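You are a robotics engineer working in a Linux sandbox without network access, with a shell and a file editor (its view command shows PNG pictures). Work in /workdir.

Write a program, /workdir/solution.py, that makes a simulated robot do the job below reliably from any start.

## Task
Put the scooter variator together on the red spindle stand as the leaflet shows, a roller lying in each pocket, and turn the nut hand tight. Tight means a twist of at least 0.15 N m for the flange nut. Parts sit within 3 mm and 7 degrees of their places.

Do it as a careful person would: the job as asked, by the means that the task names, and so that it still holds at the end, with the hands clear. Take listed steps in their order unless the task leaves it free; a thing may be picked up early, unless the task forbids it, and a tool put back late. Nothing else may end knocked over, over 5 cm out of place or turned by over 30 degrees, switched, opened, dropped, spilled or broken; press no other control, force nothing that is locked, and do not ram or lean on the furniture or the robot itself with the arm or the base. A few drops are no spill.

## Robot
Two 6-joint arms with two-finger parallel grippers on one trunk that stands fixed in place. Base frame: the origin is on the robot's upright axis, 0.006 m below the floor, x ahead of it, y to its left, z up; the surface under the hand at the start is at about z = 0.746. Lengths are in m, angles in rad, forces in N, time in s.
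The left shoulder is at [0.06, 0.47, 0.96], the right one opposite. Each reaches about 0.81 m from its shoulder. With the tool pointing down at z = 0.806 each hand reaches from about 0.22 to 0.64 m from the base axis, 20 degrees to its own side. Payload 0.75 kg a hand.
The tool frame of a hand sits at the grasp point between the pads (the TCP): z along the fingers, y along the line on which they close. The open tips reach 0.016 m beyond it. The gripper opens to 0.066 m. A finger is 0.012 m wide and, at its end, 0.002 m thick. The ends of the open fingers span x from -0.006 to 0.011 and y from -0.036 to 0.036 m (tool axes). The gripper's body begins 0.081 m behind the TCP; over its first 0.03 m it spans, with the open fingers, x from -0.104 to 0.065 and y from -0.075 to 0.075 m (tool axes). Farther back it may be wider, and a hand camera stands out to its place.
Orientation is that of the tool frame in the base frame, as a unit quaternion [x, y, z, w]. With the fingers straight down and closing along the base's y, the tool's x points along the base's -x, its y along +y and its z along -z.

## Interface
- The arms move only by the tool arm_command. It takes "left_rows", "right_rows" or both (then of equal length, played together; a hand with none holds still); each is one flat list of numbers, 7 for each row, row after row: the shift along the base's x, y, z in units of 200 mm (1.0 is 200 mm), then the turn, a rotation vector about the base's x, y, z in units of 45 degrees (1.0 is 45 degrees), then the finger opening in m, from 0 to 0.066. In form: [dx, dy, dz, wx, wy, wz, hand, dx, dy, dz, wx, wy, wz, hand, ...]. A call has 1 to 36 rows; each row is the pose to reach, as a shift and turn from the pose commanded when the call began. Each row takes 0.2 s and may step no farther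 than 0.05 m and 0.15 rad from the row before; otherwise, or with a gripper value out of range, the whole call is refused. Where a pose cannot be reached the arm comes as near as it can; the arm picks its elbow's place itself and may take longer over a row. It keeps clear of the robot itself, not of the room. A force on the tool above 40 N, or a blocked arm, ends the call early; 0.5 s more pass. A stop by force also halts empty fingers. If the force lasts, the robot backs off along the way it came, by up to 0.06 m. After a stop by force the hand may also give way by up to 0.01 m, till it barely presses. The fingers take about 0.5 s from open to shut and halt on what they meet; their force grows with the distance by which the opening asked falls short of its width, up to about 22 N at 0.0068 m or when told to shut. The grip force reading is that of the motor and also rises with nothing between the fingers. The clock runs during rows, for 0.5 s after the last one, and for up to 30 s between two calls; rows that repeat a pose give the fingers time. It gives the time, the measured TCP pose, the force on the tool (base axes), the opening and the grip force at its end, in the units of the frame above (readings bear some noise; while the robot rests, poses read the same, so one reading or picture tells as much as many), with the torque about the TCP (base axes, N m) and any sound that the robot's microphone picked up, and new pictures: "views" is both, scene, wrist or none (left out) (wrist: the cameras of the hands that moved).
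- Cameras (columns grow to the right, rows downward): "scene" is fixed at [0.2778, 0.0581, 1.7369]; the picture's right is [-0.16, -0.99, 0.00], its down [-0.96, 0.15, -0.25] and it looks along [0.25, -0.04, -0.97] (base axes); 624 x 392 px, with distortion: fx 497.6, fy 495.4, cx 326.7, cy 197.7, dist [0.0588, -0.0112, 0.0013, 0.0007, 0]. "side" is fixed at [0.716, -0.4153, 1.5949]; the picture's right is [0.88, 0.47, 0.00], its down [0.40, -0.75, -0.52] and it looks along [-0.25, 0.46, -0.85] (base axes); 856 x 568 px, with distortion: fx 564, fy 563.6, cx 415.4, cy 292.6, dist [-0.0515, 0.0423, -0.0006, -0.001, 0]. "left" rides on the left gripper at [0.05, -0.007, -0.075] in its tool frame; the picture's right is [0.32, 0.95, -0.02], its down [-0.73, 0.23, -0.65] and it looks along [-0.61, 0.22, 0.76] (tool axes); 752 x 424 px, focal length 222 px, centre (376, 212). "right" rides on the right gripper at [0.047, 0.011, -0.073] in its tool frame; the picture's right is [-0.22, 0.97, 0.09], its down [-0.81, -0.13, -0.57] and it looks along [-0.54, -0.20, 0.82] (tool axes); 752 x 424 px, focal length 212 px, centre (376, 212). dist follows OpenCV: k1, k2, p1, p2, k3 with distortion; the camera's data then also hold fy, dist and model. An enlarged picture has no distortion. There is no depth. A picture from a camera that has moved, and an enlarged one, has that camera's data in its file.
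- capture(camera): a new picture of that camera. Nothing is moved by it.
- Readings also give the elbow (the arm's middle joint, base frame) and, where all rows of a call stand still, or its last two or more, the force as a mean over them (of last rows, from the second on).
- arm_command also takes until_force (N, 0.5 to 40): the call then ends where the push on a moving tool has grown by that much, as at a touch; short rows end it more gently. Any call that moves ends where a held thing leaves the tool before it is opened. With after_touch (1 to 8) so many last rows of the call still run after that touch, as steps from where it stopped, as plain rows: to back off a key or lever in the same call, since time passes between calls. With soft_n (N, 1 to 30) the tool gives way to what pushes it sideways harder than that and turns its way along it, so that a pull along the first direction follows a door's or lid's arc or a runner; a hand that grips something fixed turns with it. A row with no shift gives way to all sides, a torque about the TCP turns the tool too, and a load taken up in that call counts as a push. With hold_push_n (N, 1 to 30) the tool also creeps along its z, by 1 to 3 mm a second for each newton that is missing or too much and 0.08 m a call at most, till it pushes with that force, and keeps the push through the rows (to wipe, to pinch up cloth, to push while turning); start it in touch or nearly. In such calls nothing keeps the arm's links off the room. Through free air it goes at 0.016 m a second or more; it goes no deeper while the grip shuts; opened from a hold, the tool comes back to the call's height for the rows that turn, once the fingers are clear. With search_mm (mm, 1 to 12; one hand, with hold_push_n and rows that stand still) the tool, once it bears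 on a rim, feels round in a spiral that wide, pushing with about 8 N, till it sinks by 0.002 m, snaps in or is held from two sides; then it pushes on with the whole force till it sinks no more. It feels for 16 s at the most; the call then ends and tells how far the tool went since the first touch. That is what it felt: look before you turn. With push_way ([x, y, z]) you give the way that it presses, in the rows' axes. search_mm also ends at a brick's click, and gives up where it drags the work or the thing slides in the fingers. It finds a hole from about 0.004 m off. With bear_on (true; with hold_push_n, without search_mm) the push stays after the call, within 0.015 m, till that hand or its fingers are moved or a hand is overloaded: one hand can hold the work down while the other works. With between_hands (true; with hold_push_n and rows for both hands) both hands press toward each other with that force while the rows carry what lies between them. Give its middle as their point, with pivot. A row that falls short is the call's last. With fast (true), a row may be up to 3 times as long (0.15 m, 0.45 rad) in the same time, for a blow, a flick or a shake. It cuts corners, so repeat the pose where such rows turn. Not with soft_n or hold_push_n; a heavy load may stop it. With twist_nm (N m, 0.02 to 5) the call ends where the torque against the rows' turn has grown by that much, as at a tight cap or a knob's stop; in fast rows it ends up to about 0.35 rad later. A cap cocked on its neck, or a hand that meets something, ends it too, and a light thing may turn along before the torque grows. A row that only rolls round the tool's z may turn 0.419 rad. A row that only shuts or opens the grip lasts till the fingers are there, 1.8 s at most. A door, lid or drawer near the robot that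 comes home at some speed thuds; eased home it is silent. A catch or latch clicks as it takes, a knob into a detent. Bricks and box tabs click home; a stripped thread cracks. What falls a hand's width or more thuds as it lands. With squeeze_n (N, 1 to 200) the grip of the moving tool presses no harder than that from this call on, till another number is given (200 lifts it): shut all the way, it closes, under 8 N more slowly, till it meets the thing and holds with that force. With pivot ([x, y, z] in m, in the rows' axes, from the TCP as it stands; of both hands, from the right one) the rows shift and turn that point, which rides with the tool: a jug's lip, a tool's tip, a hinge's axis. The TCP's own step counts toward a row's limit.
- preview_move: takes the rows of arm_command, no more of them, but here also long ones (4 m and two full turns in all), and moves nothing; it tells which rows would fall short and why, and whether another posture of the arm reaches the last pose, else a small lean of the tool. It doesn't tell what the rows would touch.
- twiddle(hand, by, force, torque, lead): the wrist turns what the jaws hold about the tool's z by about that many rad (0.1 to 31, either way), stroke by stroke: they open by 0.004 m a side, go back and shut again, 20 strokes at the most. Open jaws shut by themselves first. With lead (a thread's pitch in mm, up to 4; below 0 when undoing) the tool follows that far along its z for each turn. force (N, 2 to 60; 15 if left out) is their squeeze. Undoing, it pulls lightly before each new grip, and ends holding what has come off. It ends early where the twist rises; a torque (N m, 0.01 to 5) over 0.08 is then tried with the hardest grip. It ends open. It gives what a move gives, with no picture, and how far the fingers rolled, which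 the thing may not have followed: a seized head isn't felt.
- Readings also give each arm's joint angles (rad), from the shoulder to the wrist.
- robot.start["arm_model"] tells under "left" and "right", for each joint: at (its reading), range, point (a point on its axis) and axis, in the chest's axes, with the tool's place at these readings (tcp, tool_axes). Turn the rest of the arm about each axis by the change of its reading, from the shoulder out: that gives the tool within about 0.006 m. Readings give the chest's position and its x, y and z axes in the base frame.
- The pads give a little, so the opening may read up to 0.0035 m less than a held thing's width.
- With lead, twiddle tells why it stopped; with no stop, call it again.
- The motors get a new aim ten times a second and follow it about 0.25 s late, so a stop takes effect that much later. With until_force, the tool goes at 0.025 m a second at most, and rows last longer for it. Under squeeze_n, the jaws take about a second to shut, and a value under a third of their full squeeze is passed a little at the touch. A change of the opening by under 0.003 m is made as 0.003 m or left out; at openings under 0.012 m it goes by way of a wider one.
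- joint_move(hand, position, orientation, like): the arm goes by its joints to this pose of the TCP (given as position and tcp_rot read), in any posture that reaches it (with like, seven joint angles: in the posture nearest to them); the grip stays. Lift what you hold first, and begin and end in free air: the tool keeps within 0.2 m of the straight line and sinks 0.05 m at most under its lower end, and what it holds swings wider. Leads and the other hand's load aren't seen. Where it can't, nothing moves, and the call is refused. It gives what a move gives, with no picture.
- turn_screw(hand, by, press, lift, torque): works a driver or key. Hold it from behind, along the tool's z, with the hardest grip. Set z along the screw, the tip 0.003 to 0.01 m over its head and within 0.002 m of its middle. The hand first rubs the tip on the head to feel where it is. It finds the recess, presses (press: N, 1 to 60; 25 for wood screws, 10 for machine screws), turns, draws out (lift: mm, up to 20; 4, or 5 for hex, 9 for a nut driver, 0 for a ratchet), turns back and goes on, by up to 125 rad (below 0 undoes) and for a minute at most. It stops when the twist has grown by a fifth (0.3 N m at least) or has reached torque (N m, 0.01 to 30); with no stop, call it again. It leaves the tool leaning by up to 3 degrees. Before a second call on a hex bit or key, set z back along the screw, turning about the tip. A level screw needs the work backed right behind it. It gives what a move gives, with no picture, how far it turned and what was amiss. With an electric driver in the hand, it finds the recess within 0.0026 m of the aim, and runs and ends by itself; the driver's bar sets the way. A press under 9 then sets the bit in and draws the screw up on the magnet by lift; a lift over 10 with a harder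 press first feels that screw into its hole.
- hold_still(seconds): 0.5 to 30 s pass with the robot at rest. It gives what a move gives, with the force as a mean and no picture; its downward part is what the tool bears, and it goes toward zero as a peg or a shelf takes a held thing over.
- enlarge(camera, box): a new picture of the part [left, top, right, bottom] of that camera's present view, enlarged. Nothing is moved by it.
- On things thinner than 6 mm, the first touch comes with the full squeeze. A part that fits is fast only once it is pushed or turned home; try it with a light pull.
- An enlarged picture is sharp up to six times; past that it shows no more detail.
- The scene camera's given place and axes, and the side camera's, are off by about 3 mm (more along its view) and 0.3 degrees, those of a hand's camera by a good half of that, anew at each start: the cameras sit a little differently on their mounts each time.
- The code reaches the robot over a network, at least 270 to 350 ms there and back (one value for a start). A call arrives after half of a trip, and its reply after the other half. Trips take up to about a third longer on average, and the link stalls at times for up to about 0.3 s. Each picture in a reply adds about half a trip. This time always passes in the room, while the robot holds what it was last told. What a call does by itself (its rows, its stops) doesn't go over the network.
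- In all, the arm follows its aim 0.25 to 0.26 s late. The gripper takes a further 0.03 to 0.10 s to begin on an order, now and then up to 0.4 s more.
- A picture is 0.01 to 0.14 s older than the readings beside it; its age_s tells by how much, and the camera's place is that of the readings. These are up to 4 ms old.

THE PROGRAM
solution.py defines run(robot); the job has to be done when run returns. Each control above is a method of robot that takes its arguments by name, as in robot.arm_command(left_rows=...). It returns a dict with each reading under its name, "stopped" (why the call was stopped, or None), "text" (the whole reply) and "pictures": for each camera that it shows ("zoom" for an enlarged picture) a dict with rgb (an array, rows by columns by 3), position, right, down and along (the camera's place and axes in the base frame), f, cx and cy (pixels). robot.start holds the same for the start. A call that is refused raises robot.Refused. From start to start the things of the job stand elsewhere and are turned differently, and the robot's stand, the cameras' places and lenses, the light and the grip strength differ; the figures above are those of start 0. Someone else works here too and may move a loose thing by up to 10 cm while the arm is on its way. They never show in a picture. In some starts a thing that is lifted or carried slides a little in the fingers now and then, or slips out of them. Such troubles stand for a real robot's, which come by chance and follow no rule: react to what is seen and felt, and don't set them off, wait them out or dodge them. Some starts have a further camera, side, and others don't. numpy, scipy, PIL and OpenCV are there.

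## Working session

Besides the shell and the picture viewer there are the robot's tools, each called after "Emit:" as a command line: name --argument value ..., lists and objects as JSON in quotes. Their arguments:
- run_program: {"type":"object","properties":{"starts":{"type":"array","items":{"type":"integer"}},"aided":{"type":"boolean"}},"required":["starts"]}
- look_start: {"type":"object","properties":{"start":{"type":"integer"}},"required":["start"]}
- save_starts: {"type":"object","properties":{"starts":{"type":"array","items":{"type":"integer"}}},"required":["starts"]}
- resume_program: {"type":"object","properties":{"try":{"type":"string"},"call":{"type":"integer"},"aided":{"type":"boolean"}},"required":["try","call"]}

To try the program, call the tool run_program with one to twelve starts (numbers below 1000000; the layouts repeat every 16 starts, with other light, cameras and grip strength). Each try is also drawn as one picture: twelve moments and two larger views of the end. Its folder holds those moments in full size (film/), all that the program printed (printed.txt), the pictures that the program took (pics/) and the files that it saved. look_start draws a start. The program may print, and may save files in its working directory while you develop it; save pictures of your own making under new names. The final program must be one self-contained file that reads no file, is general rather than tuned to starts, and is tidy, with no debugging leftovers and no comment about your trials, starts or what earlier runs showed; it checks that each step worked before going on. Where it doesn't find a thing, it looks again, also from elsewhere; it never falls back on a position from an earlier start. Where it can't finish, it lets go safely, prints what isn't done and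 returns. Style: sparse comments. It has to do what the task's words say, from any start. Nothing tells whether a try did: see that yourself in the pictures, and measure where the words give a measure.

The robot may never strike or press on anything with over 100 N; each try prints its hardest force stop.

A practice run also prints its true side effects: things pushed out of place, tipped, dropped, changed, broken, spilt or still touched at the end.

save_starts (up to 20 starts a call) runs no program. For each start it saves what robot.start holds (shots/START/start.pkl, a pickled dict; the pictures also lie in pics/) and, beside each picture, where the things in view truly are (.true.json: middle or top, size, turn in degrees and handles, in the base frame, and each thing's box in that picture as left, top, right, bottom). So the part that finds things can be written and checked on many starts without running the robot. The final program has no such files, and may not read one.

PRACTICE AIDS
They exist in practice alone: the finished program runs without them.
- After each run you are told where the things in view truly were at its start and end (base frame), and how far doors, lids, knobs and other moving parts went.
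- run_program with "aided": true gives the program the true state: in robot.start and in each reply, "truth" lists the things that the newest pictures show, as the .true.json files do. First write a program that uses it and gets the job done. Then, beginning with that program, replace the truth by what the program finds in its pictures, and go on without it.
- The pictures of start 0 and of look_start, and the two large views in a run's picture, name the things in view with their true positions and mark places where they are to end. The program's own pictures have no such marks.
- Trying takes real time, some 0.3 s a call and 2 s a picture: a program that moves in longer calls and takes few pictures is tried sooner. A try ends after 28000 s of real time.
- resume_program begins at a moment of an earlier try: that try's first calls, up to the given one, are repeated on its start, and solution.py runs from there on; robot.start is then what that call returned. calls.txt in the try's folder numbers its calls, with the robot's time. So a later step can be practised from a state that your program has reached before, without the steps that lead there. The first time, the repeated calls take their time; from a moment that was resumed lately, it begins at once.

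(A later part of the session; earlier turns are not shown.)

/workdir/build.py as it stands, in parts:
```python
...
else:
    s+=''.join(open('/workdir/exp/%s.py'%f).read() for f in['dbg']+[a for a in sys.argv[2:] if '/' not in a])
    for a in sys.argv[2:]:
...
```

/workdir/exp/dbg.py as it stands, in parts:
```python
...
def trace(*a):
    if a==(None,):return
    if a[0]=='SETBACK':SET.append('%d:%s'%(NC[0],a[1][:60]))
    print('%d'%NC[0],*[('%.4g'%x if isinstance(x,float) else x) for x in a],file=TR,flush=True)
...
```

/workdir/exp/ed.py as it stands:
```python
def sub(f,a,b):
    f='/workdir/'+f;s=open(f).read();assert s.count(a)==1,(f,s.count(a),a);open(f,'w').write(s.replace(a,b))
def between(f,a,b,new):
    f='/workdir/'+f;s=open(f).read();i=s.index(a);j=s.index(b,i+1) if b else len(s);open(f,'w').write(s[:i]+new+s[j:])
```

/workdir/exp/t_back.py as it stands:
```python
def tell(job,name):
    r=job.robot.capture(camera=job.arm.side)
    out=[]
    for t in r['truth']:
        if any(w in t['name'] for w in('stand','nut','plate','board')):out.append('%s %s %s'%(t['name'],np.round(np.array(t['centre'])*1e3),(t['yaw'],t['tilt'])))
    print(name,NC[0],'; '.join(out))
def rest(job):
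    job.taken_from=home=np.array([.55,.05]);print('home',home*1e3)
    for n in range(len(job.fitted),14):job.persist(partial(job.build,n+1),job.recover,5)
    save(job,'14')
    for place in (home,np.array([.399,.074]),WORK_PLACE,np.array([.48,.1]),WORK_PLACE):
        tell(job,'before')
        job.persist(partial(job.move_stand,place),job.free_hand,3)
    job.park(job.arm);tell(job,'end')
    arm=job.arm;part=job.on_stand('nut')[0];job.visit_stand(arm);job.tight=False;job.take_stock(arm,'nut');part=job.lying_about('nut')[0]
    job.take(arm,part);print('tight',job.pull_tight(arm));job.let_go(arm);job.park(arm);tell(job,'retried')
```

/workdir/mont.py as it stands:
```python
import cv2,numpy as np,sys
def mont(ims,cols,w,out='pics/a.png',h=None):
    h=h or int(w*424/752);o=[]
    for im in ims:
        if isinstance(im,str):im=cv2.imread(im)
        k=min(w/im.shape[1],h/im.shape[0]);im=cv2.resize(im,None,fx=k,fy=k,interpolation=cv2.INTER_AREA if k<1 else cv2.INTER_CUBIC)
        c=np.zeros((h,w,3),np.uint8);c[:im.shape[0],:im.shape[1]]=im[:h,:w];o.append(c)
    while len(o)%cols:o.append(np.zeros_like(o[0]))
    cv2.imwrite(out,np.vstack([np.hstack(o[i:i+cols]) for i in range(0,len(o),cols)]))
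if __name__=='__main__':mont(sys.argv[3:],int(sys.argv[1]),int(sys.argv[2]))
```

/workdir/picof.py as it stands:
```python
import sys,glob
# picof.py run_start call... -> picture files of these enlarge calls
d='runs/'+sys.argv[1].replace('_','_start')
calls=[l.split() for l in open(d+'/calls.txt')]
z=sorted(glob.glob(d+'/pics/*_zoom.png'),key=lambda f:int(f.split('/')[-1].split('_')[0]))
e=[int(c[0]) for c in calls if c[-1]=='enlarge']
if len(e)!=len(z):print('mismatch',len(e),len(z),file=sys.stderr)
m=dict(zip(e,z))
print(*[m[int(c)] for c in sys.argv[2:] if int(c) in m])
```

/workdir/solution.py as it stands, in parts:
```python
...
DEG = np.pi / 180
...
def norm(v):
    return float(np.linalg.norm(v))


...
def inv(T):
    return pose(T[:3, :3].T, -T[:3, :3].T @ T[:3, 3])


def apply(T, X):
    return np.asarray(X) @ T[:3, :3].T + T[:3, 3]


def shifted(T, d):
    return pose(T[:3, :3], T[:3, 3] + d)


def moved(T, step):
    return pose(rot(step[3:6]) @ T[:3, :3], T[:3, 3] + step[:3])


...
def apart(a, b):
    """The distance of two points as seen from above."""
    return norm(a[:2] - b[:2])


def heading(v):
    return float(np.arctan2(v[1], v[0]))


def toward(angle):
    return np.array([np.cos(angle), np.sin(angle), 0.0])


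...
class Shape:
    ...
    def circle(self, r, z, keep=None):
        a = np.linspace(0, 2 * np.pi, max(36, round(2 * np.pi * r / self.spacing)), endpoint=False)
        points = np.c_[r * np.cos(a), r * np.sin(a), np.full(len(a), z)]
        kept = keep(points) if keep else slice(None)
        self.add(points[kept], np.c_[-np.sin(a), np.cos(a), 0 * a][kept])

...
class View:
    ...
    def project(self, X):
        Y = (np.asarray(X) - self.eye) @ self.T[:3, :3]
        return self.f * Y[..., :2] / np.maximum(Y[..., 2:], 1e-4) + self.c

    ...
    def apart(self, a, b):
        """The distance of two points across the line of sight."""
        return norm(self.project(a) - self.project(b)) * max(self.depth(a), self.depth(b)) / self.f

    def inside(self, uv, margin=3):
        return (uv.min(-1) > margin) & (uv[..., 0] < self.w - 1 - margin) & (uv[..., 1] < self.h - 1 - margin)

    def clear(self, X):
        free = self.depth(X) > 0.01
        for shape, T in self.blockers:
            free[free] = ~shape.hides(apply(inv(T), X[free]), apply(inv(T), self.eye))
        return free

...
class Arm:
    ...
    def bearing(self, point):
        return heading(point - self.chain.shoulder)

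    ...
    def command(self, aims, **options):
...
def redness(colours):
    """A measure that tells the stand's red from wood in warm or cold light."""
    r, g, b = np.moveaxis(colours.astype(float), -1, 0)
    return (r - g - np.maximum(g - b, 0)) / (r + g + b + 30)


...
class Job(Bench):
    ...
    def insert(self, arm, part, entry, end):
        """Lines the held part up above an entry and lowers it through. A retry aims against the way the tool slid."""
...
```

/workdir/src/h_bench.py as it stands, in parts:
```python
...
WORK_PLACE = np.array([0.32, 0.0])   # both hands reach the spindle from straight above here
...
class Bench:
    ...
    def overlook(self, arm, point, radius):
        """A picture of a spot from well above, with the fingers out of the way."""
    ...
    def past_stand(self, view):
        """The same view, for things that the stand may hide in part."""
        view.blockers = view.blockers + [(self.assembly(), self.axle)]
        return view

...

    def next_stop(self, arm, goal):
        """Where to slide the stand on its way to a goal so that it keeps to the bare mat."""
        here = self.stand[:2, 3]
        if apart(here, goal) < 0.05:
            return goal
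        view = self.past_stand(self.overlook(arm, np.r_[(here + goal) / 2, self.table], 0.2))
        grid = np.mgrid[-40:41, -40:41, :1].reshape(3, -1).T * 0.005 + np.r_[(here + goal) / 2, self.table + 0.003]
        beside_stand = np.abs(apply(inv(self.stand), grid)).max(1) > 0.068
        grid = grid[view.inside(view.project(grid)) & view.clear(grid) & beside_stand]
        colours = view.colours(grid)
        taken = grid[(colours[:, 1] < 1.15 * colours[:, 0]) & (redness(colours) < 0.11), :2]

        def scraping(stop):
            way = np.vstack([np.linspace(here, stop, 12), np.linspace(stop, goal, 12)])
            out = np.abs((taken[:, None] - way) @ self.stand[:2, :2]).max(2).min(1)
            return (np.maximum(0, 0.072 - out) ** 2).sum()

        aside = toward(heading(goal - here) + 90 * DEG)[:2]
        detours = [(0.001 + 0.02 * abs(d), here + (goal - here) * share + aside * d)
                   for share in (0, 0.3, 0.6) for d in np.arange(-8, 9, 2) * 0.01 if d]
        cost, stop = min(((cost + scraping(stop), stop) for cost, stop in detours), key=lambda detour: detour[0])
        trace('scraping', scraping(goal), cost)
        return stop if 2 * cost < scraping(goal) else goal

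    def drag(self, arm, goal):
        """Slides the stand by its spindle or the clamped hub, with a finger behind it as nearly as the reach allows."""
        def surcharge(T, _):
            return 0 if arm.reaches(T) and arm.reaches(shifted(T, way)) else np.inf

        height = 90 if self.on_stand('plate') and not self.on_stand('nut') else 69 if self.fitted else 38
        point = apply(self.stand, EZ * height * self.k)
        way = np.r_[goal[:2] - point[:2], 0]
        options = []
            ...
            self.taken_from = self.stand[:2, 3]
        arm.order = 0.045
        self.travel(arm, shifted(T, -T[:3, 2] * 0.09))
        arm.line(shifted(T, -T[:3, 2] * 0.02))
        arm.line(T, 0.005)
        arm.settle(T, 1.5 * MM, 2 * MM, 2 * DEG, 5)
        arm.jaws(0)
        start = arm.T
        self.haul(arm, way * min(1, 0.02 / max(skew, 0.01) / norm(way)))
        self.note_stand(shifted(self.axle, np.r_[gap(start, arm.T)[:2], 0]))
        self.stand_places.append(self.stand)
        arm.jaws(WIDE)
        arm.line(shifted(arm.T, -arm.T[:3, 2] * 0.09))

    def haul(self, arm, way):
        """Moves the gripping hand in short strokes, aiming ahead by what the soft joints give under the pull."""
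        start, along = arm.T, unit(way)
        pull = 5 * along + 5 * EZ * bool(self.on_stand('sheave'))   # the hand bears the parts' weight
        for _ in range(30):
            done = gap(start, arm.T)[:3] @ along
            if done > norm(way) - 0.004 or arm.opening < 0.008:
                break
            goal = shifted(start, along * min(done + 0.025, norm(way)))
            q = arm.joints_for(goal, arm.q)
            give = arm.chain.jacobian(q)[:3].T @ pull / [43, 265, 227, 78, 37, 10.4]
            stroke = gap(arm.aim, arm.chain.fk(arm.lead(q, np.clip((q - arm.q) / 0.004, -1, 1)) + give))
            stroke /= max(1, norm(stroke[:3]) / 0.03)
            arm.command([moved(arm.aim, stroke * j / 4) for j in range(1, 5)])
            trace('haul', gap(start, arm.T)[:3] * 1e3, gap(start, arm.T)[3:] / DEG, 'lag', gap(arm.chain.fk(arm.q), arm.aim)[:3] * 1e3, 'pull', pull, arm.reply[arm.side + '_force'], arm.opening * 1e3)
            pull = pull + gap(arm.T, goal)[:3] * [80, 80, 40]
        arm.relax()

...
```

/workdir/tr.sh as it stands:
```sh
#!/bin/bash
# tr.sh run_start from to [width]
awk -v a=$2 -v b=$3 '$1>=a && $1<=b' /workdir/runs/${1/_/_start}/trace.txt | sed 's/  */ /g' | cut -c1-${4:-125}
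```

View /workdir/pics/a.png

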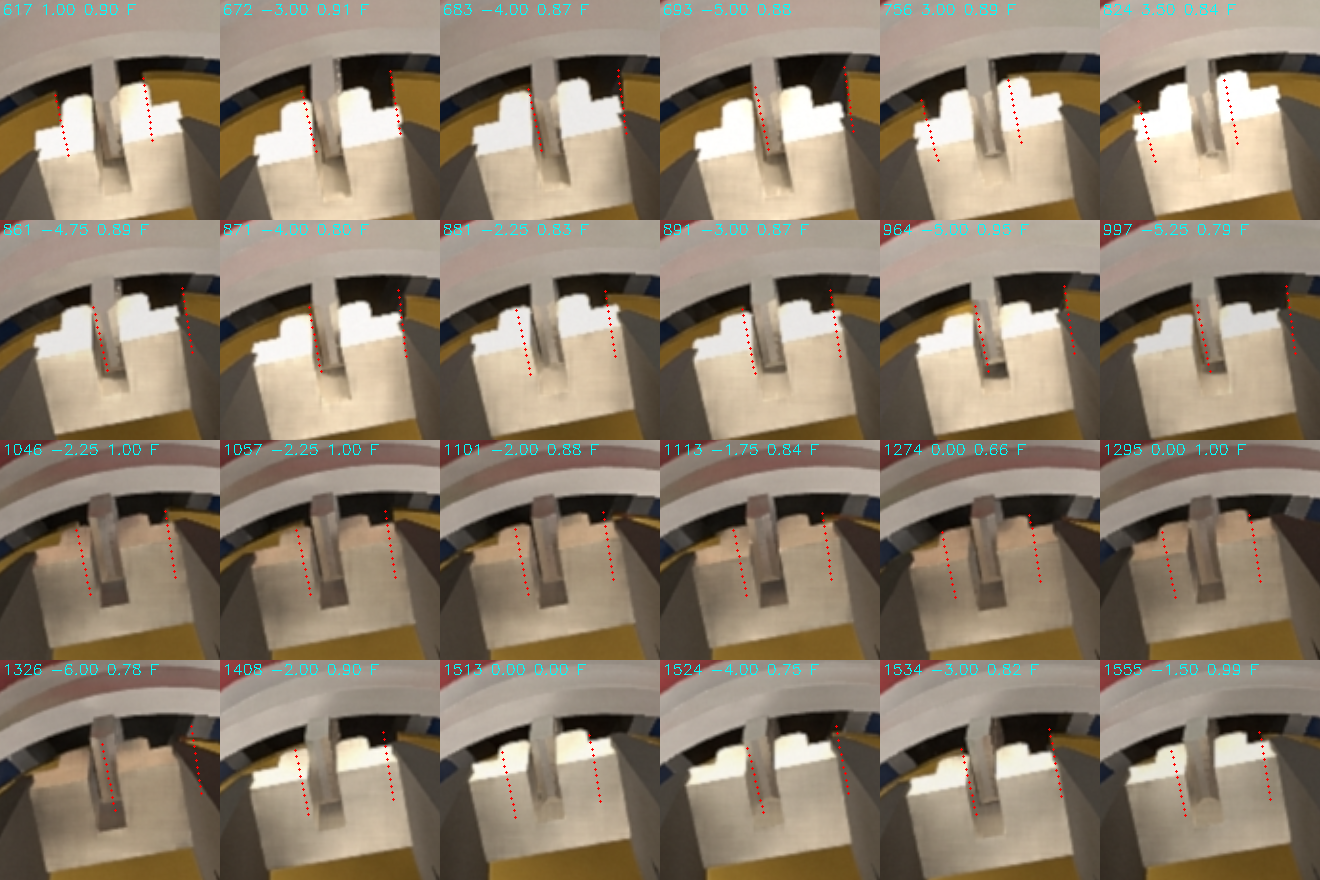

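```bash
cd /workdir && sed -i 's/^m=dict(zip(e,z))/m=dict(zip(e[::-1],z[::-1]))/; /mismatch/d' picof.py && python3 mont.py 2 700 $(python3 picof.py 034_153 855 917 937 960) && python3 picof.py 034_153 855 917 937 960
```

```text
runs/034_start153/pics/923_zoom.png runs/034_start153/pics/986_zoom.png runs/034_start153/pics/1006_zoom.png runs/034_start153/pics/1030_zoom.png
```

View /workdir/pics/a.png

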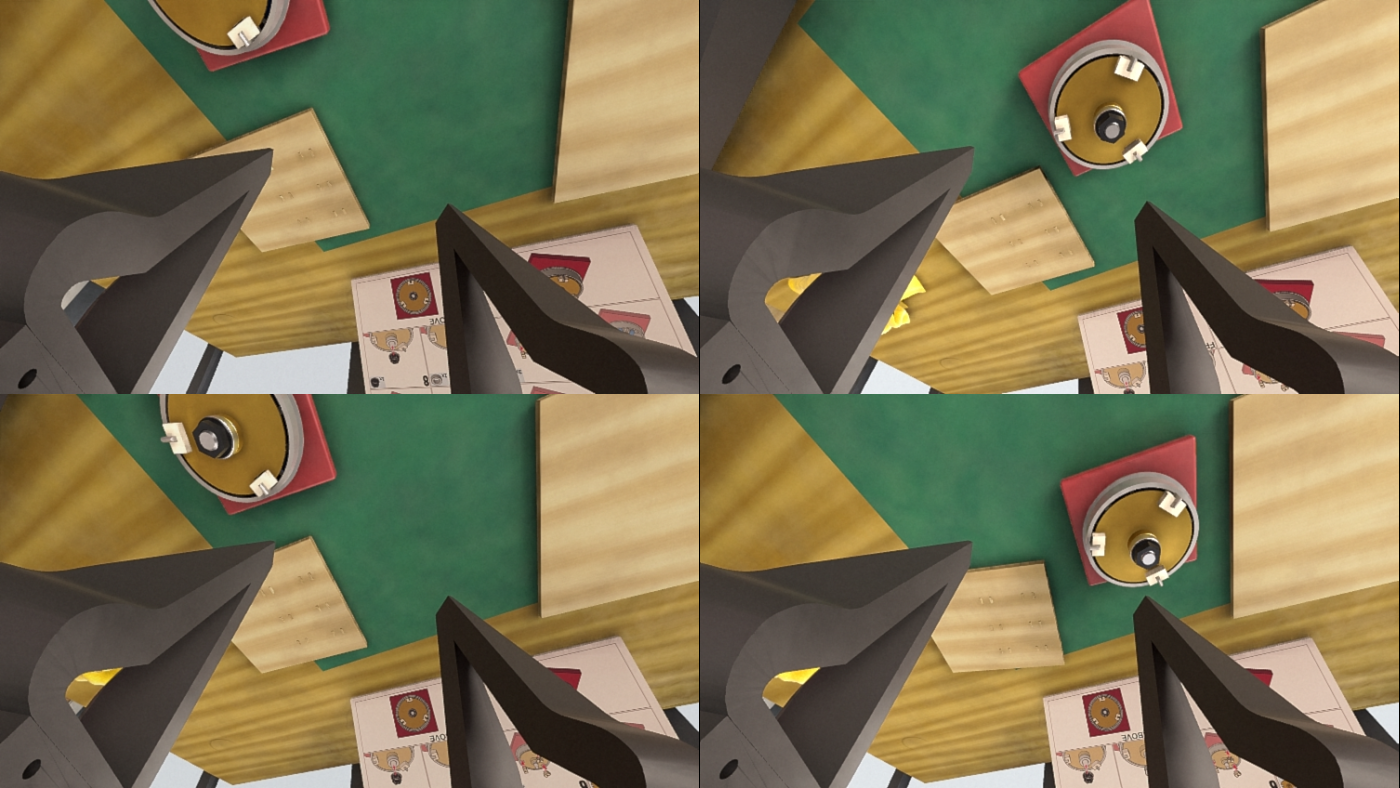

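```bash
cd /workdir && cat > /tmp/e7.py <<'EOF'
import sys;sys.path.insert(0,'/workdir/exp')
from ed import *
between('src/h_bench.py','''    def next_stop(''','''    def drag(''','''    def off_mat(self, arm, middle, points):
        """Which of the points on the table round a middle show neither the green mat nor the stand."""
        seen, bare = np.zeros((2, len(points)), bool)
        for ahead in (0.05, -0.05):
            view = self.past_stand(self.overlook(arm, middle + ahead * toward(arm.bearing(middle)), 1))
            shown = view.inside(view.project(points)) & view.clear(points)
            colours = view.colours(points[shown])
            bare[shown] |= (colours[:, 1] > 1.15 * colours[:, 0]) | (redness(colours) > 0.11)
            seen |= shown
        return seen & ~bare & (np.abs(apply(inv(self.stand), points)).max(1) > 0.066)

    def next_stop(self, arm, goal):
        """Where to slide the stand on its way to a goal so that it keeps to the bare mat."""
        def toll(stop):
            way = np.vstack([np.linspace(end, stop, int(apart(end, stop) / cell) + 1) for end in (here, goal)])
            x, y = np.clip(np.rint((way - middle[:2]) @ R[:2, :2] / cell).astype(int).T + n, 0, 2 * n)
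            return cell * (1 + 100 * np.logaddexp(0, -clearance[x, y] / 0.005)).sum() + 0.05 * (stop is not goal)

        here, R, cell, n = self.stand[:2, 3], self.stand[:3, :3], 0.0025, 100
        if apart(here, goal) < 0.05:
            return goal
        middle = np.r_[(here + goal) / 2, self.table + 0.003]
        grid = middle + np.mgrid[-n:n + 1, -n:n + 1, :1].reshape(3, -1).T @ R.T * cell
        taken = cv2.erode(np.uint8(self.off_mat(arm, middle, grid)).reshape(2 * n + 1, -1), np.ones((3, 3), np.uint8))
        clearance = (cv2.distanceTransform(1 - taken, cv2.DIST_C, 3) - 1.5) * cell - 62.5 * self.k
        aside = toward(heading(goal - here) + 90 * DEG)[:2]
        detours = [here + (goal - here) * share + aside * d
                   for share in (0, 0.2, 0.4, 0.6, 0.8) for d in np.arange(-9, 10) * 0.01 if abs(d) > 0.015]
        trace(plan_picture(clearance, taken, (np.array([here, min([goal] + detours, key=toll), goal]) - middle[:2]) @ R[:2, :2] / cell + n, toll(goal), min(map(toll, detours))))
        return min([goal] + detours, key=toll)

''')
sub('src/h_bench.py','''        self.haul(arm, way * min(1, 0.02 / max(skew, 0.01) / norm(way)))
''','''        with suppress(Stopped):
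            self.haul(arm, way * min(1, 0.02 / max(skew, 0.01) / norm(way)))
''')
sub('src/h_bench.py','''        for _ in range(30):
            done''','''        for count in range(30):
            done''')
sub('src/h_bench.py','''            arm.command([moved(arm.aim, stroke * j / 4) for j in range(1, 5)])
''','''            # The arm is stiffest toward its shoulder, so a tug that way starts a stand that sticks.
            tug = -0.02 * toward(arm.bearing(start[:3, 3])) * (count > 1 and done < 0.005)
            arm.command([shifted(moved(arm.aim, stroke * s), tug * np.sin(np.pi * s)) for s in (0.25, 0.5, 0.75, 1)])
''')
open('/workdir/exp/dbg.py','a').write('''def plan_picture(clearance,taken,pts,a,b):
    im=np.zeros(taken.shape+(3,),np.uint8);im[clearance<.015]=(0,70,70);im[clearance<0]=(0,0,130);im[taken>0]=255
    cv2.polylines(im,[np.int32(pts[:,::-1])],False,(0,255,0),1);cv2.circle(im,tuple(np.int32(pts[0,::-1]).tolist()),2,(255,255,0),-1)
    cv2.putText(im,'%d %.2f %.2f'%(NC[0],a,b),(2,12),0,.4,(0,160,255),1);cv2.imwrite('plan%04d.png'%NC[0],im)
    return 'toll %.3f %.3f'%(a,b)
''')
sub('exp/t_back.py',"(home,np.array([.399,.074]),WORK_PLACE,np.array([.48,.1]),WORK_PLACE)","(np.array([.48,.1]),np.array([.39,.08]),WORK_PLACE,home,WORK_PLACE)")
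EOF
python3 /tmp/e7.py; python3 build.py dev t_back 'runs/031_start153/state_*_14.pkl'; sed -i 's/5 \* along + 5 \* EZ/5 * along + 0 * EZ/' solution.py; sed -n '/def move_stand/,/the loose parts/p' src/h_bench.py | tail -52
```

```text
runs/031_start153/state_0852_14.pkl 852
        """Slides the stand by its spindle or the clamped hub, with a finger behind it as nearly as the reach allows."""
        def surcharge(T, _):
            return 0 if arm.reaches(T) and arm.reaches(shifted(T, way)) else np.inf

        height = 90 if self.on_stand('plate') and not self.on_stand('nut') else 69 if self.fitted else 38
        point = apply(self.stand, EZ * height * self.k)
        way = np.r_[goal[:2] - point[:2], 0]
        options = []
        for yaw in arm.bearing(point) + np.arange(-90, 91, 5) * DEG:
            for tilt in np.arange(0, 49, 3) * DEG:
                R, skew = attitude(yaw, tilt), abs(toward(yaw) @ unit(way))
                past = toward(yaw) * 0.014 * np.sin(tilt)
                options.append((skew + 0.5 * tilt + 3 * max(0, tilt - 33 * DEG), pose(R, point + past - R @ TIP), skew))
        T, skew = cheapest(options, surcharge, 'stand')
        trace('drag', skew, angle_between(T[:3, 2], -EZ) / DEG, way * 1e3)
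        if self.taken_from is None:
            self.taken_from = self.stand[:2, 3]
        arm.order = 0.045
        self.travel(arm, shifted(T, -T[:3, 2] * 0.09))
        arm.line(shifted(T, -T[:3, 2] * 0.02))
        arm.line(T, 0.005)
        arm.settle(T, 1.5 * MM, 2 * MM, 2 * DEG, 5)
        arm.jaws(0)
        start = arm.T
        with suppress(Stopped):
            self.haul(arm, way * min(1, 0.02 / max(skew, 0.01) / norm(way)))
        self.note_stand(shifted(self.axle, np.r_[gap(start, arm.T)[:2], 0]))
        self.stand_places.append(self.stand)
        arm.jaws(WIDE)
        arm.line(shifted(arm.T, -arm.T[:3, 2] * 0.09))

    def haul(self, arm, way):
        """Moves the gripping hand in short strokes, aiming ahead by what the soft joints give under the pull."""
        start, along = arm.T, unit(way)
        pull = 5 * along + 5 * EZ * bool(self.on_stand('sheave'))   # the hand bears the parts' weight
        for count in range(30):
            done = gap(start, arm.T)[:3] @ along
            if done > norm(way) - 0.004 or arm.opening < 0.008:
                break
            goal = shifted(start, along * min(done + 0.025, norm(way)))
            q = arm.joints_for(goal, arm.q)
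            give = arm.chain.jacobian(q)[:3].T @ pull / [43, 265, 227, 78, 37, 10.4]
            stroke = gap(arm.aim, arm.chain.fk(arm.lead(q, np.clip((q - arm.q) / 0.004, -1, 1)) + give))
            stroke /= max(1, norm(stroke[:3]) / 0.03)
            # The arm is stiffest toward its shoulder, so a tug that way starts a stand that sticks.
            tug = -0.02 * toward(arm.bearing(start[:3, 3])) * (count > 1 and done < 0.005)
            arm.command([shifted(moved(arm.aim, stroke * s), tug * np.sin(np.pi * s)) for s in (0.25, 0.5, 0.75, 1)])
            trace('haul', gap(start, arm.T)[:3] * 1e3, gap(start, arm.T)[3:] / DEG, 'lag', gap(arm.chain.fk(arm.q), arm.aim)[:3] * 1e3, 'pull', pull, arm.reply[arm.side + '_force'], arm.opening * 1e3)
            pull = pull + gap(arm.T, goal)[:3] * [80, 80, 40]
        arm.relax()

    # ------------------------------------------------------------ the loose parts
```

Emit:
resume_program --try "031_start153" --call 852 --aided true

```text
start 153: the program ran to its end; ended at 2086 s after 276 calls; force stops 0; side effects: none; picture: runs/035_start153/film.png
truly, at the start (base frame, m): spindle stand middle [0.539, 0.053, 0.797], turned 157.0 degrees; drive boss middle [0.655, 0.166, 0.776], turned 28.0 degrees; sliding sheave middle [0.515, 0.377, 0.782], turned -107.0 degrees; blue roller middle [0.463, -0.063, 0.768], turned -104.0 degrees; blue roller middle [0.449, -0.119, 0.768], turned -104.0 degrees; blue roller middle [0.506, -0.088, 0.768], turned 78.0 degrees; blue roller middle [0.496, -0.131, 0.768], turned -104.0 degrees; blue roller middle [0.557, -0.086, 0.768], turned -104.0 degrees; blue roller middle [0.543, -0.143, 0.768], turned -104.0 degrees; ramp plate middle [0.674, 0.326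, 0.766], turned -143.0 degrees; slide piece middle [0.562, -0.241, 0.767], turned -19.0 degrees; slide piece middle [0.479, -0.198, 0.767], turned -77.0 degrees; slide piece middle [0.522, -0.266, 0.757], turned -36.0 degrees; spacer middle [0.478, 0.247, 0.763], turned -22.0 degrees; flange nut middle [0.529, 0.193, 0.764], turned 161.0 degrees; roller board middle [0.493, -0.141, 0.755], turned -104.0 degrees
truly, at the end (base frame, m): spindle stand middle [0.318, -0.004, 0.797], turned 172.0 degrees; sliding sheave middle [0.318, -0.004, 0.798], turned -144.0 degrees; ramp plate middle [0.318, -0.005, 0.814], turned -145.0 degrees; slide piece middle [0.358, 0.0, 0.809], turned 5.0 degrees; slide piece middle [0.301, -0.041, 0.809], turned -115.0 degrees; slide piece middle [0.295, 0.028, 0.809], turned 126.0 degrees; spacer middle [0.318, -0.004, 0.826], turned -50.0 degrees; flange nut middle [0.318, -0.004, 0.837], turned -55.0 degrees; yellow cloth middle [0.433, -0.453, 0.773], its own corners [[0.52, -0.519, 0.757], [0.504, -0.439, 0.751], [0.49, -0.359, 0.75], [0.35, -0.523, 0.751]], 24% lying open; roller board middle [0.492, -0.146, 0.755], turned -102.0 degrees
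home [550.  50.]
before 853 spindle stand [299. -12. 797.] (162.0, 0); ramp plate [299. -12. 814.] (-154.0, 0); flange nut [299. -12. 837.] (-62.0, 0); roller board [ 492. -146.  755.] (-102.0, 0); sheave board [575. 278. 754.] (-101.0, 0)
before 898 spindle stand [481.  95. 797.] (163.0, 0); ramp plate [481.  94. 814.] (-153.0, 0); flange nut [481.  95. 837.] (-60.0, 0); sheave board [575. 278. 754.] (-101.0, 0); roller board [ 492. -146.  755.] (-102.0, 0)
before 920 spindle stand [395.  78. 797.] (164.0, 0); ramp plate [396.  78. 814.] (-151.0, 0); flange nut [395.  78. 837.] (-59.0, 0); roller board [ 492. -146.  755.] (-102.0, 0); sheave board [575. 278. 754.] (-101.0, 0)
before 967 spindle stand [323.  -3. 797.] (162.0, 0); ramp plate [323.  -4. 814.] (-153.0, 0); flange nut [323.  -3. 837.] (-61.0, 0); roller board [ 492. -146.  755.] (-102.0, 0); sheave board [575. 278. 754.] (-101.0, 0)
before 1042 spindle stand [546.  40. 797.] (176.0, 0); ramp plate [546.  40. 814.] (-140.0, 0); flange nut [546.  40. 837.] (-47.0, 0); roller board [ 492. -146.  755.] (-102.0, 0); sheave board [575. 278. 754.] (-101.0, 0)
end 1106 spindle stand [318.  -4. 797.] (172.0, 0); ramp plate [318.  -5. 814.] (-144.0, 0); flange nut [318.  -4. 837.] (-52.0, 0); roller board [ 492. -146.  755.] (-102.0, 0)
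tight True
retried 1128 spindle stand [318.  -4. 797.] (172.0, 0); ramp plate [318.  -5. 814.] (-145.0, 0); flange nut [318.  -4. 837.] (-55.0, 0); roller board [ 492. -146.  755.] (-102.0, 0)
calls 1128 sim 2086 real 1137 cpu 44 0 setbacks
```

```bash
cd /workdir && ./tr.sh 035_153 850 1200 150 | grep -v "stops so far: [0-9]*$\|cheapest\|locate" | sed 's/pull.* / /'; python3 mont.py 5 260 runs/035_start153/plan*.png; python3 -c "
import glob,mont;mont.mont(sorted(glob.glob('runs/035_start153/plan*.png')),5,260,h=260)"
```

```text
857 toll 4.462 0.309
859 drag 0.001457 0 [41.1 94.8 0. ]
864 haul [-0.8 4.9 -0.3] [-0.7 -0. -0.6] lag [22.3 15.8 12.6]  25.2
865 haul [ 1.1 21.1 -0.6] [ 0.1 0.7 -1.1] lag [40.2 22. 16.7]  24.8
866 haul [13.4 41.4 -1.3] [0.4 0.8 0.3] lag [41.5 23.6 17.6]  24.8
867 haul [23.9 61.8 -1.4] [0.2 0.9 0.3] lag [40.1 26.1 17.4]  24.8
868 haul [37.3 86.3 -1.8] [0.3 1.1 0.7] lag [35.1 23.8 17.4]  24.8
869 haul [41.6 96.3 -1.8] [-0.1 0.6 1.2] lag [34. 24.2 17.4]  24.8
878 toll 0.157 0.205
880 drag 0.01397 0 [139. 13.3 0. ]
885 haul [ 0.7 0.4 -0.5] [ 0.6 1.1 -0.4] lag [30.8 7.2 6.8]  25.2
886 haul [15.1 -2.8 -0.7] [-0.4 0.8 -0.3] lag [44. 20.6 9.3]  25.2
887 haul [34.6 -2.2 -1. ] [-0.9 0.3 0.2] lag [45.9 27.2 10.3]  25.2
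888 haul [56.3 1.5 -1.1] [-0.8 0.4 0.3] lag [46.4 30.3 10.9]  25.2
889 haul [80.3 5.5 -1.3] [-0.9 0.2 0.7] lag [46.1 32.8 11.7]  25.2
890 haul [106.1 9.2 -1.2] [-0.9 0.2 1.1] lag [45.2 35.3 12.3]  25.2
891 haul [133.6 12.8 -1.5] [-0.9 0.1 0.8] lag [43.5 37.4 13.3]  25.2
892 haul [140. 13.7 -1.3] [-0.6 0.1 1.1] lag [44.1 36.9 13.4]  25.2
902 toll 0.115 0.166
904 drag 0.01689 0 [-89.8 -20.2 0. ]
909 haul [-2. 1.4 0.5] [-0.6 -0.9 0.7] lag [-22.5 -17.3 12.1]  24.8
910 haul [-13.5 4.1 0.8] [ 0.2 -0.7 1.2] lag [-36.5 -34.8 16.6]  24.8
911 haul [-35.5 -3.2 1. ] [ 1. -0.1 0.1] lag [-41.3 -40. 17.7]  24.8
912 haul [-57.9 -10.3 1.3] [ 0.7 -0.3 -0.4] lag [-43.5 -37.5 16.9]  24.8
913 haul [-82.3 -16.1 1.3] [ 0.5 -0.3 -0.4] lag [-43. -35.4 16.4]  24.8
914 haul [-86.8 -17.3 1.4] [ 0.3 -0.4 -0.2] lag [-47. -35.7 16.2]  24.8
924 toll 0.376 0.198
926 drag 0.01971 0 [-37.2 3.4 0. ]
931 haul [-5.6 4.4 0.4] [-0.4 -0.7 1.1] lag [-21.4 -11.7 10.6]  25.2
932 haul [-21.2 9.7 0.6] [ 0.8 -0. 1.5] lag [-34.6 -23.1 13.8]  25.2
933 haul [-31.9 9.3 0.7] [0.8 0. 0.6] lag [-37.9 -25.2 13.8]  25.2
934 haul [-32. 9.4 0.6] [ 0.6 -0.1 0.6] lag [-41.3 -26.8 10.6]  25.2
935 haul [-32.1 9.3 0.6] [ 0.6 -0.1 0.6] lag [-44.1 -28.8 6.6]  25.2
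936 haul [-32.3 9.2 0.7] [ 0.6 -0.1 0.6] lag [-46.9 -30.7 6.6]  25.2
937 haul [-32.4 9. 0.8] [ 0.7 -0.2 0.4] lag [-49.8 -32.5 6.2]  25.2
938 haul [-32.4 8.9 0.7] [ 0.8 -0.3 0.4] lag [-52.6 -34.2 6.4]  25.2
939 haul [-53.6 -4.2 0.7] [ 1.1 0.2 -2.7] lag [-33.7 -23. 6.8]  25.2
948 toll 0.086 0.146
950 drag 0.0268 0 [-22.2 -79. 0. ]
955 haul [ 0.1 -0.9 0.2] [1.3 0.5 0.5] lag [-12.5 -24.9 6.3]  24.8
956 haul [ 0.9 -19. -0.1] [ 0.4 -0.6 -0.1] lag [-30.5 -31.3 9.5]  24.8
957 haul [ -2. -35.8 0.1] [ 0.2 -0.9 0.2] lag [-39.2 -34.9 10. ]  24.8
958 haul [ -8.1 -54.6 0.5] [-0.1 -1. 0.1] lag [-44.9 -34.9 10.1]  24.8
959 haul [-15.4 -74. 0.9] [-0. -1. -0.4] lag [-49.7 -36.1 10.3]  24.8
960 haul [-15.2 -74.3 0.8] [ 0.5 -0.8 -0.2] lag [-54.5 -39.3 10.4]  24.8
961 haul [-17.7 -79.8 1.1] [-0.3 -1.2 -0.7] lag [-56.3 -36.4 11.8]  25.2
971 toll 37.513 0.477
973 drag 0.01796 0 [25.6 97.9 0. ]
978 haul [-1.5 7. -0.4] [-0.7 -0.1 -0.5] lag [21.1 16.3 13.2]  24.8
979 haul [-1. 22.6 -0.6] [-0.3 0.4 -0.9] lag [36.8 25.8 16.9]  25.2
980 haul [ 7.5 44. -1. ] [ 0.3 0.9 -0. ] lag [37.1 24.8 16.9]  25.2
981 haul [15.2 66.7 -1.3] [ 0.3 0.9 -0. ] lag [35. 25.6 16.7]  25.2
982 haul [23.2 91.3 -2. ] [0. 0.8 0.2] lag [31.8 24.8 16.7]  24.8
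983 haul [24.9 96.9 -1.9] [0.1 0.6 0.3] lag [31.6 26.4 16.7]  25.2
992 toll 0.373 0.343
994 drag 0.02154 0 [125.7 -8. 0. ]
999 haul [ 0.7 -0.1 -0.7] [ 1.1 1.3 -0.9] lag [31. 3.9 7.1]  25.2
1000 haul [15.3 -6.3 -1.1] [-0.2 0.6 -0.4] lag [44.6 16.9 10.1]  25.2
1001 haul [34.5 -8.1 -1.1] [-0.9 0.2 -0.1] lag [44.2 22.9 10.6]  25.2
1002 haul [56.1 -9.1 -1.2] [-1. 0.2 -0.1] lag [45.3 27.7 11.3]  25.2
1003 haul [83.1 -8.1 -1.2] [-1.3 -0.1 0.5] lag [42.4 30.4 11.9]  25.2
1004 haul [109.4 -7.9 -1.5] [-1. 0. 0.6] lag [43.7 32.4 12.8]  25.2
1005 haul [127.2 -8.2 -1.4] [-0.9 -0.1 0.9] lag [43.4 33.9 13.3]  25.2
1014 toll 0.185 0.226
1016 drag 0.3343 33 [ 75.1 -38.4 0. ]
1021 haul [ 16.1 -11.4 -0.3] [0.2 0.9 0.3] lag [19.9 6.1 12.5]  25.2
1022 haul [ 36.2 -23.7 -0.2] [0. 0.4 0.6] lag [23.9 11.4 14. ]  25.2
1023 haul [ 48.4 -30.8 -0.5] [0.1 0.5 0.5] lag [27.7 14.9 14.9]  24.8
1030 drag 0.1863 33 [27.4 -8.6 0. ]
1035 haul [12. -7.5 -0.5] [ 0.3 0.8 -0. ] lag [22.8 10.8 13.2]  24.8
1036 haul [ 23.9 -13. -0.6] [-0.2 0.4 0.1] lag [30.7 22. 15.2]  24.8
1046 toll 38.919 0.466
1048 drag 0.1452 30 [-198.4 51.1 0. ]
1053 haul [-11.1 6.8 0.2] [-0.3 -0.6 0.5] lag [-15.8 -16.2 18.4]  24.8
1054 haul [-31.9 14.9 0.5] [ 0.3 0.1 -0.3] lag [-25.8 -27.3 20.8]  24.8
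1055 haul [-54.7 19.5 0.3] [-0. -0. -0.5] lag [-29.3 -28.8 19.8]  24.8
1056 haul [-79. 23.7 0.7] [ 0.1 0.2 -1. ] lag [-29.8 -28.1 18.2]  24.8
1057 haul [-103.2 28.2 0.6] [ 0. 0.3 -1.1] lag [-30.3 -26. 17.1]  24.8
1058 haul [-128.2 32.9 0.6] [ 0.3 0.2 -1.3] lag [-29. -23.3 15.9]  24.8
1059 haul [-133.8 34.5 0.6] [ 0.2 0.4 -0.8] lag [-28.8 -23. 15.6]  24.8
1068 toll 1.254 0.226
1070 drag 0.004319 0 [-44.7 14.5 0. ]
1075 haul [-11.4 8.2 0.7] [ 0. -0.4 0.3] lag [-16.9 -10.1 11.5]  25.2
1076 haul [-31.5 16.5 0.6] [ 0.5 -0.1 0.5] lag [-25.5 -16.2 13.6]  25.2
1077 haul [-39.7 19.1 0.5] [ 0.3 -0. 0.6] lag [-28. -17.6 13.2]  25.2
1086 toll 0.142 0.177
1088 drag 0.01498 0 [-54.6 -99.3 0. ]
1093 haul [-0.7 -0.5 0.4] [ 0.8 -0.1 0.5] lag [-14.8 -22.5 6.4]  25.2
1094 haul [-0.8 -7. 0.3] [ 1.2 -0.1 1. ] lag [-33.9 -38.7 8.6]  25.2
1095 haul [ -8. -24.2 0.9] [-0. -1.1 -0.1] lag [-42.6 -39.9 9. ]  25.2
1096 haul [-19.7 -42.9 1.3] [-0.1 -1.2 -0.5] lag [-45.9 -37.8 9. ]  25.2
1097 haul [-30.6 -62.9 1.7] [ 0.1 -0.9 -0.2] lag [-49.9 -37.1 9. ]  25.2
1098 haul [-46.7 -87.5 1.9] [-0.4 -1.1 -0.7] lag [-49.2 -32.4 9.2]  25.2
1099 haul [ -56.3 -101.1 2. ] [ 0.1 -0.6 -1. ] lag [-49.2 -33. 9.3]  25.2
1111 RESULT nut 0.841 0.6979 [ 0.2 0.4 -0.7] 0.191 2.205
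1113 recognise nut 0.74 0.60 231 [319.2 -0.3 835.1] 0.06538
1113 grasp nut 0.04402 [ 1. 0.7 1.1 0.1 1.3 -0.5] True 0
1116 grasp nut 0.1088 [ 1. 0.7 1.1 0.1 1.3 -0.5] True 0
1120 shut 17.8 18.79 32.7 [-0.4 -0.2 0.1] [-1.0, 1.6, 3.2]
1123 twists [0.17, 0.41, 0.46] 0.0182 0.0178
```

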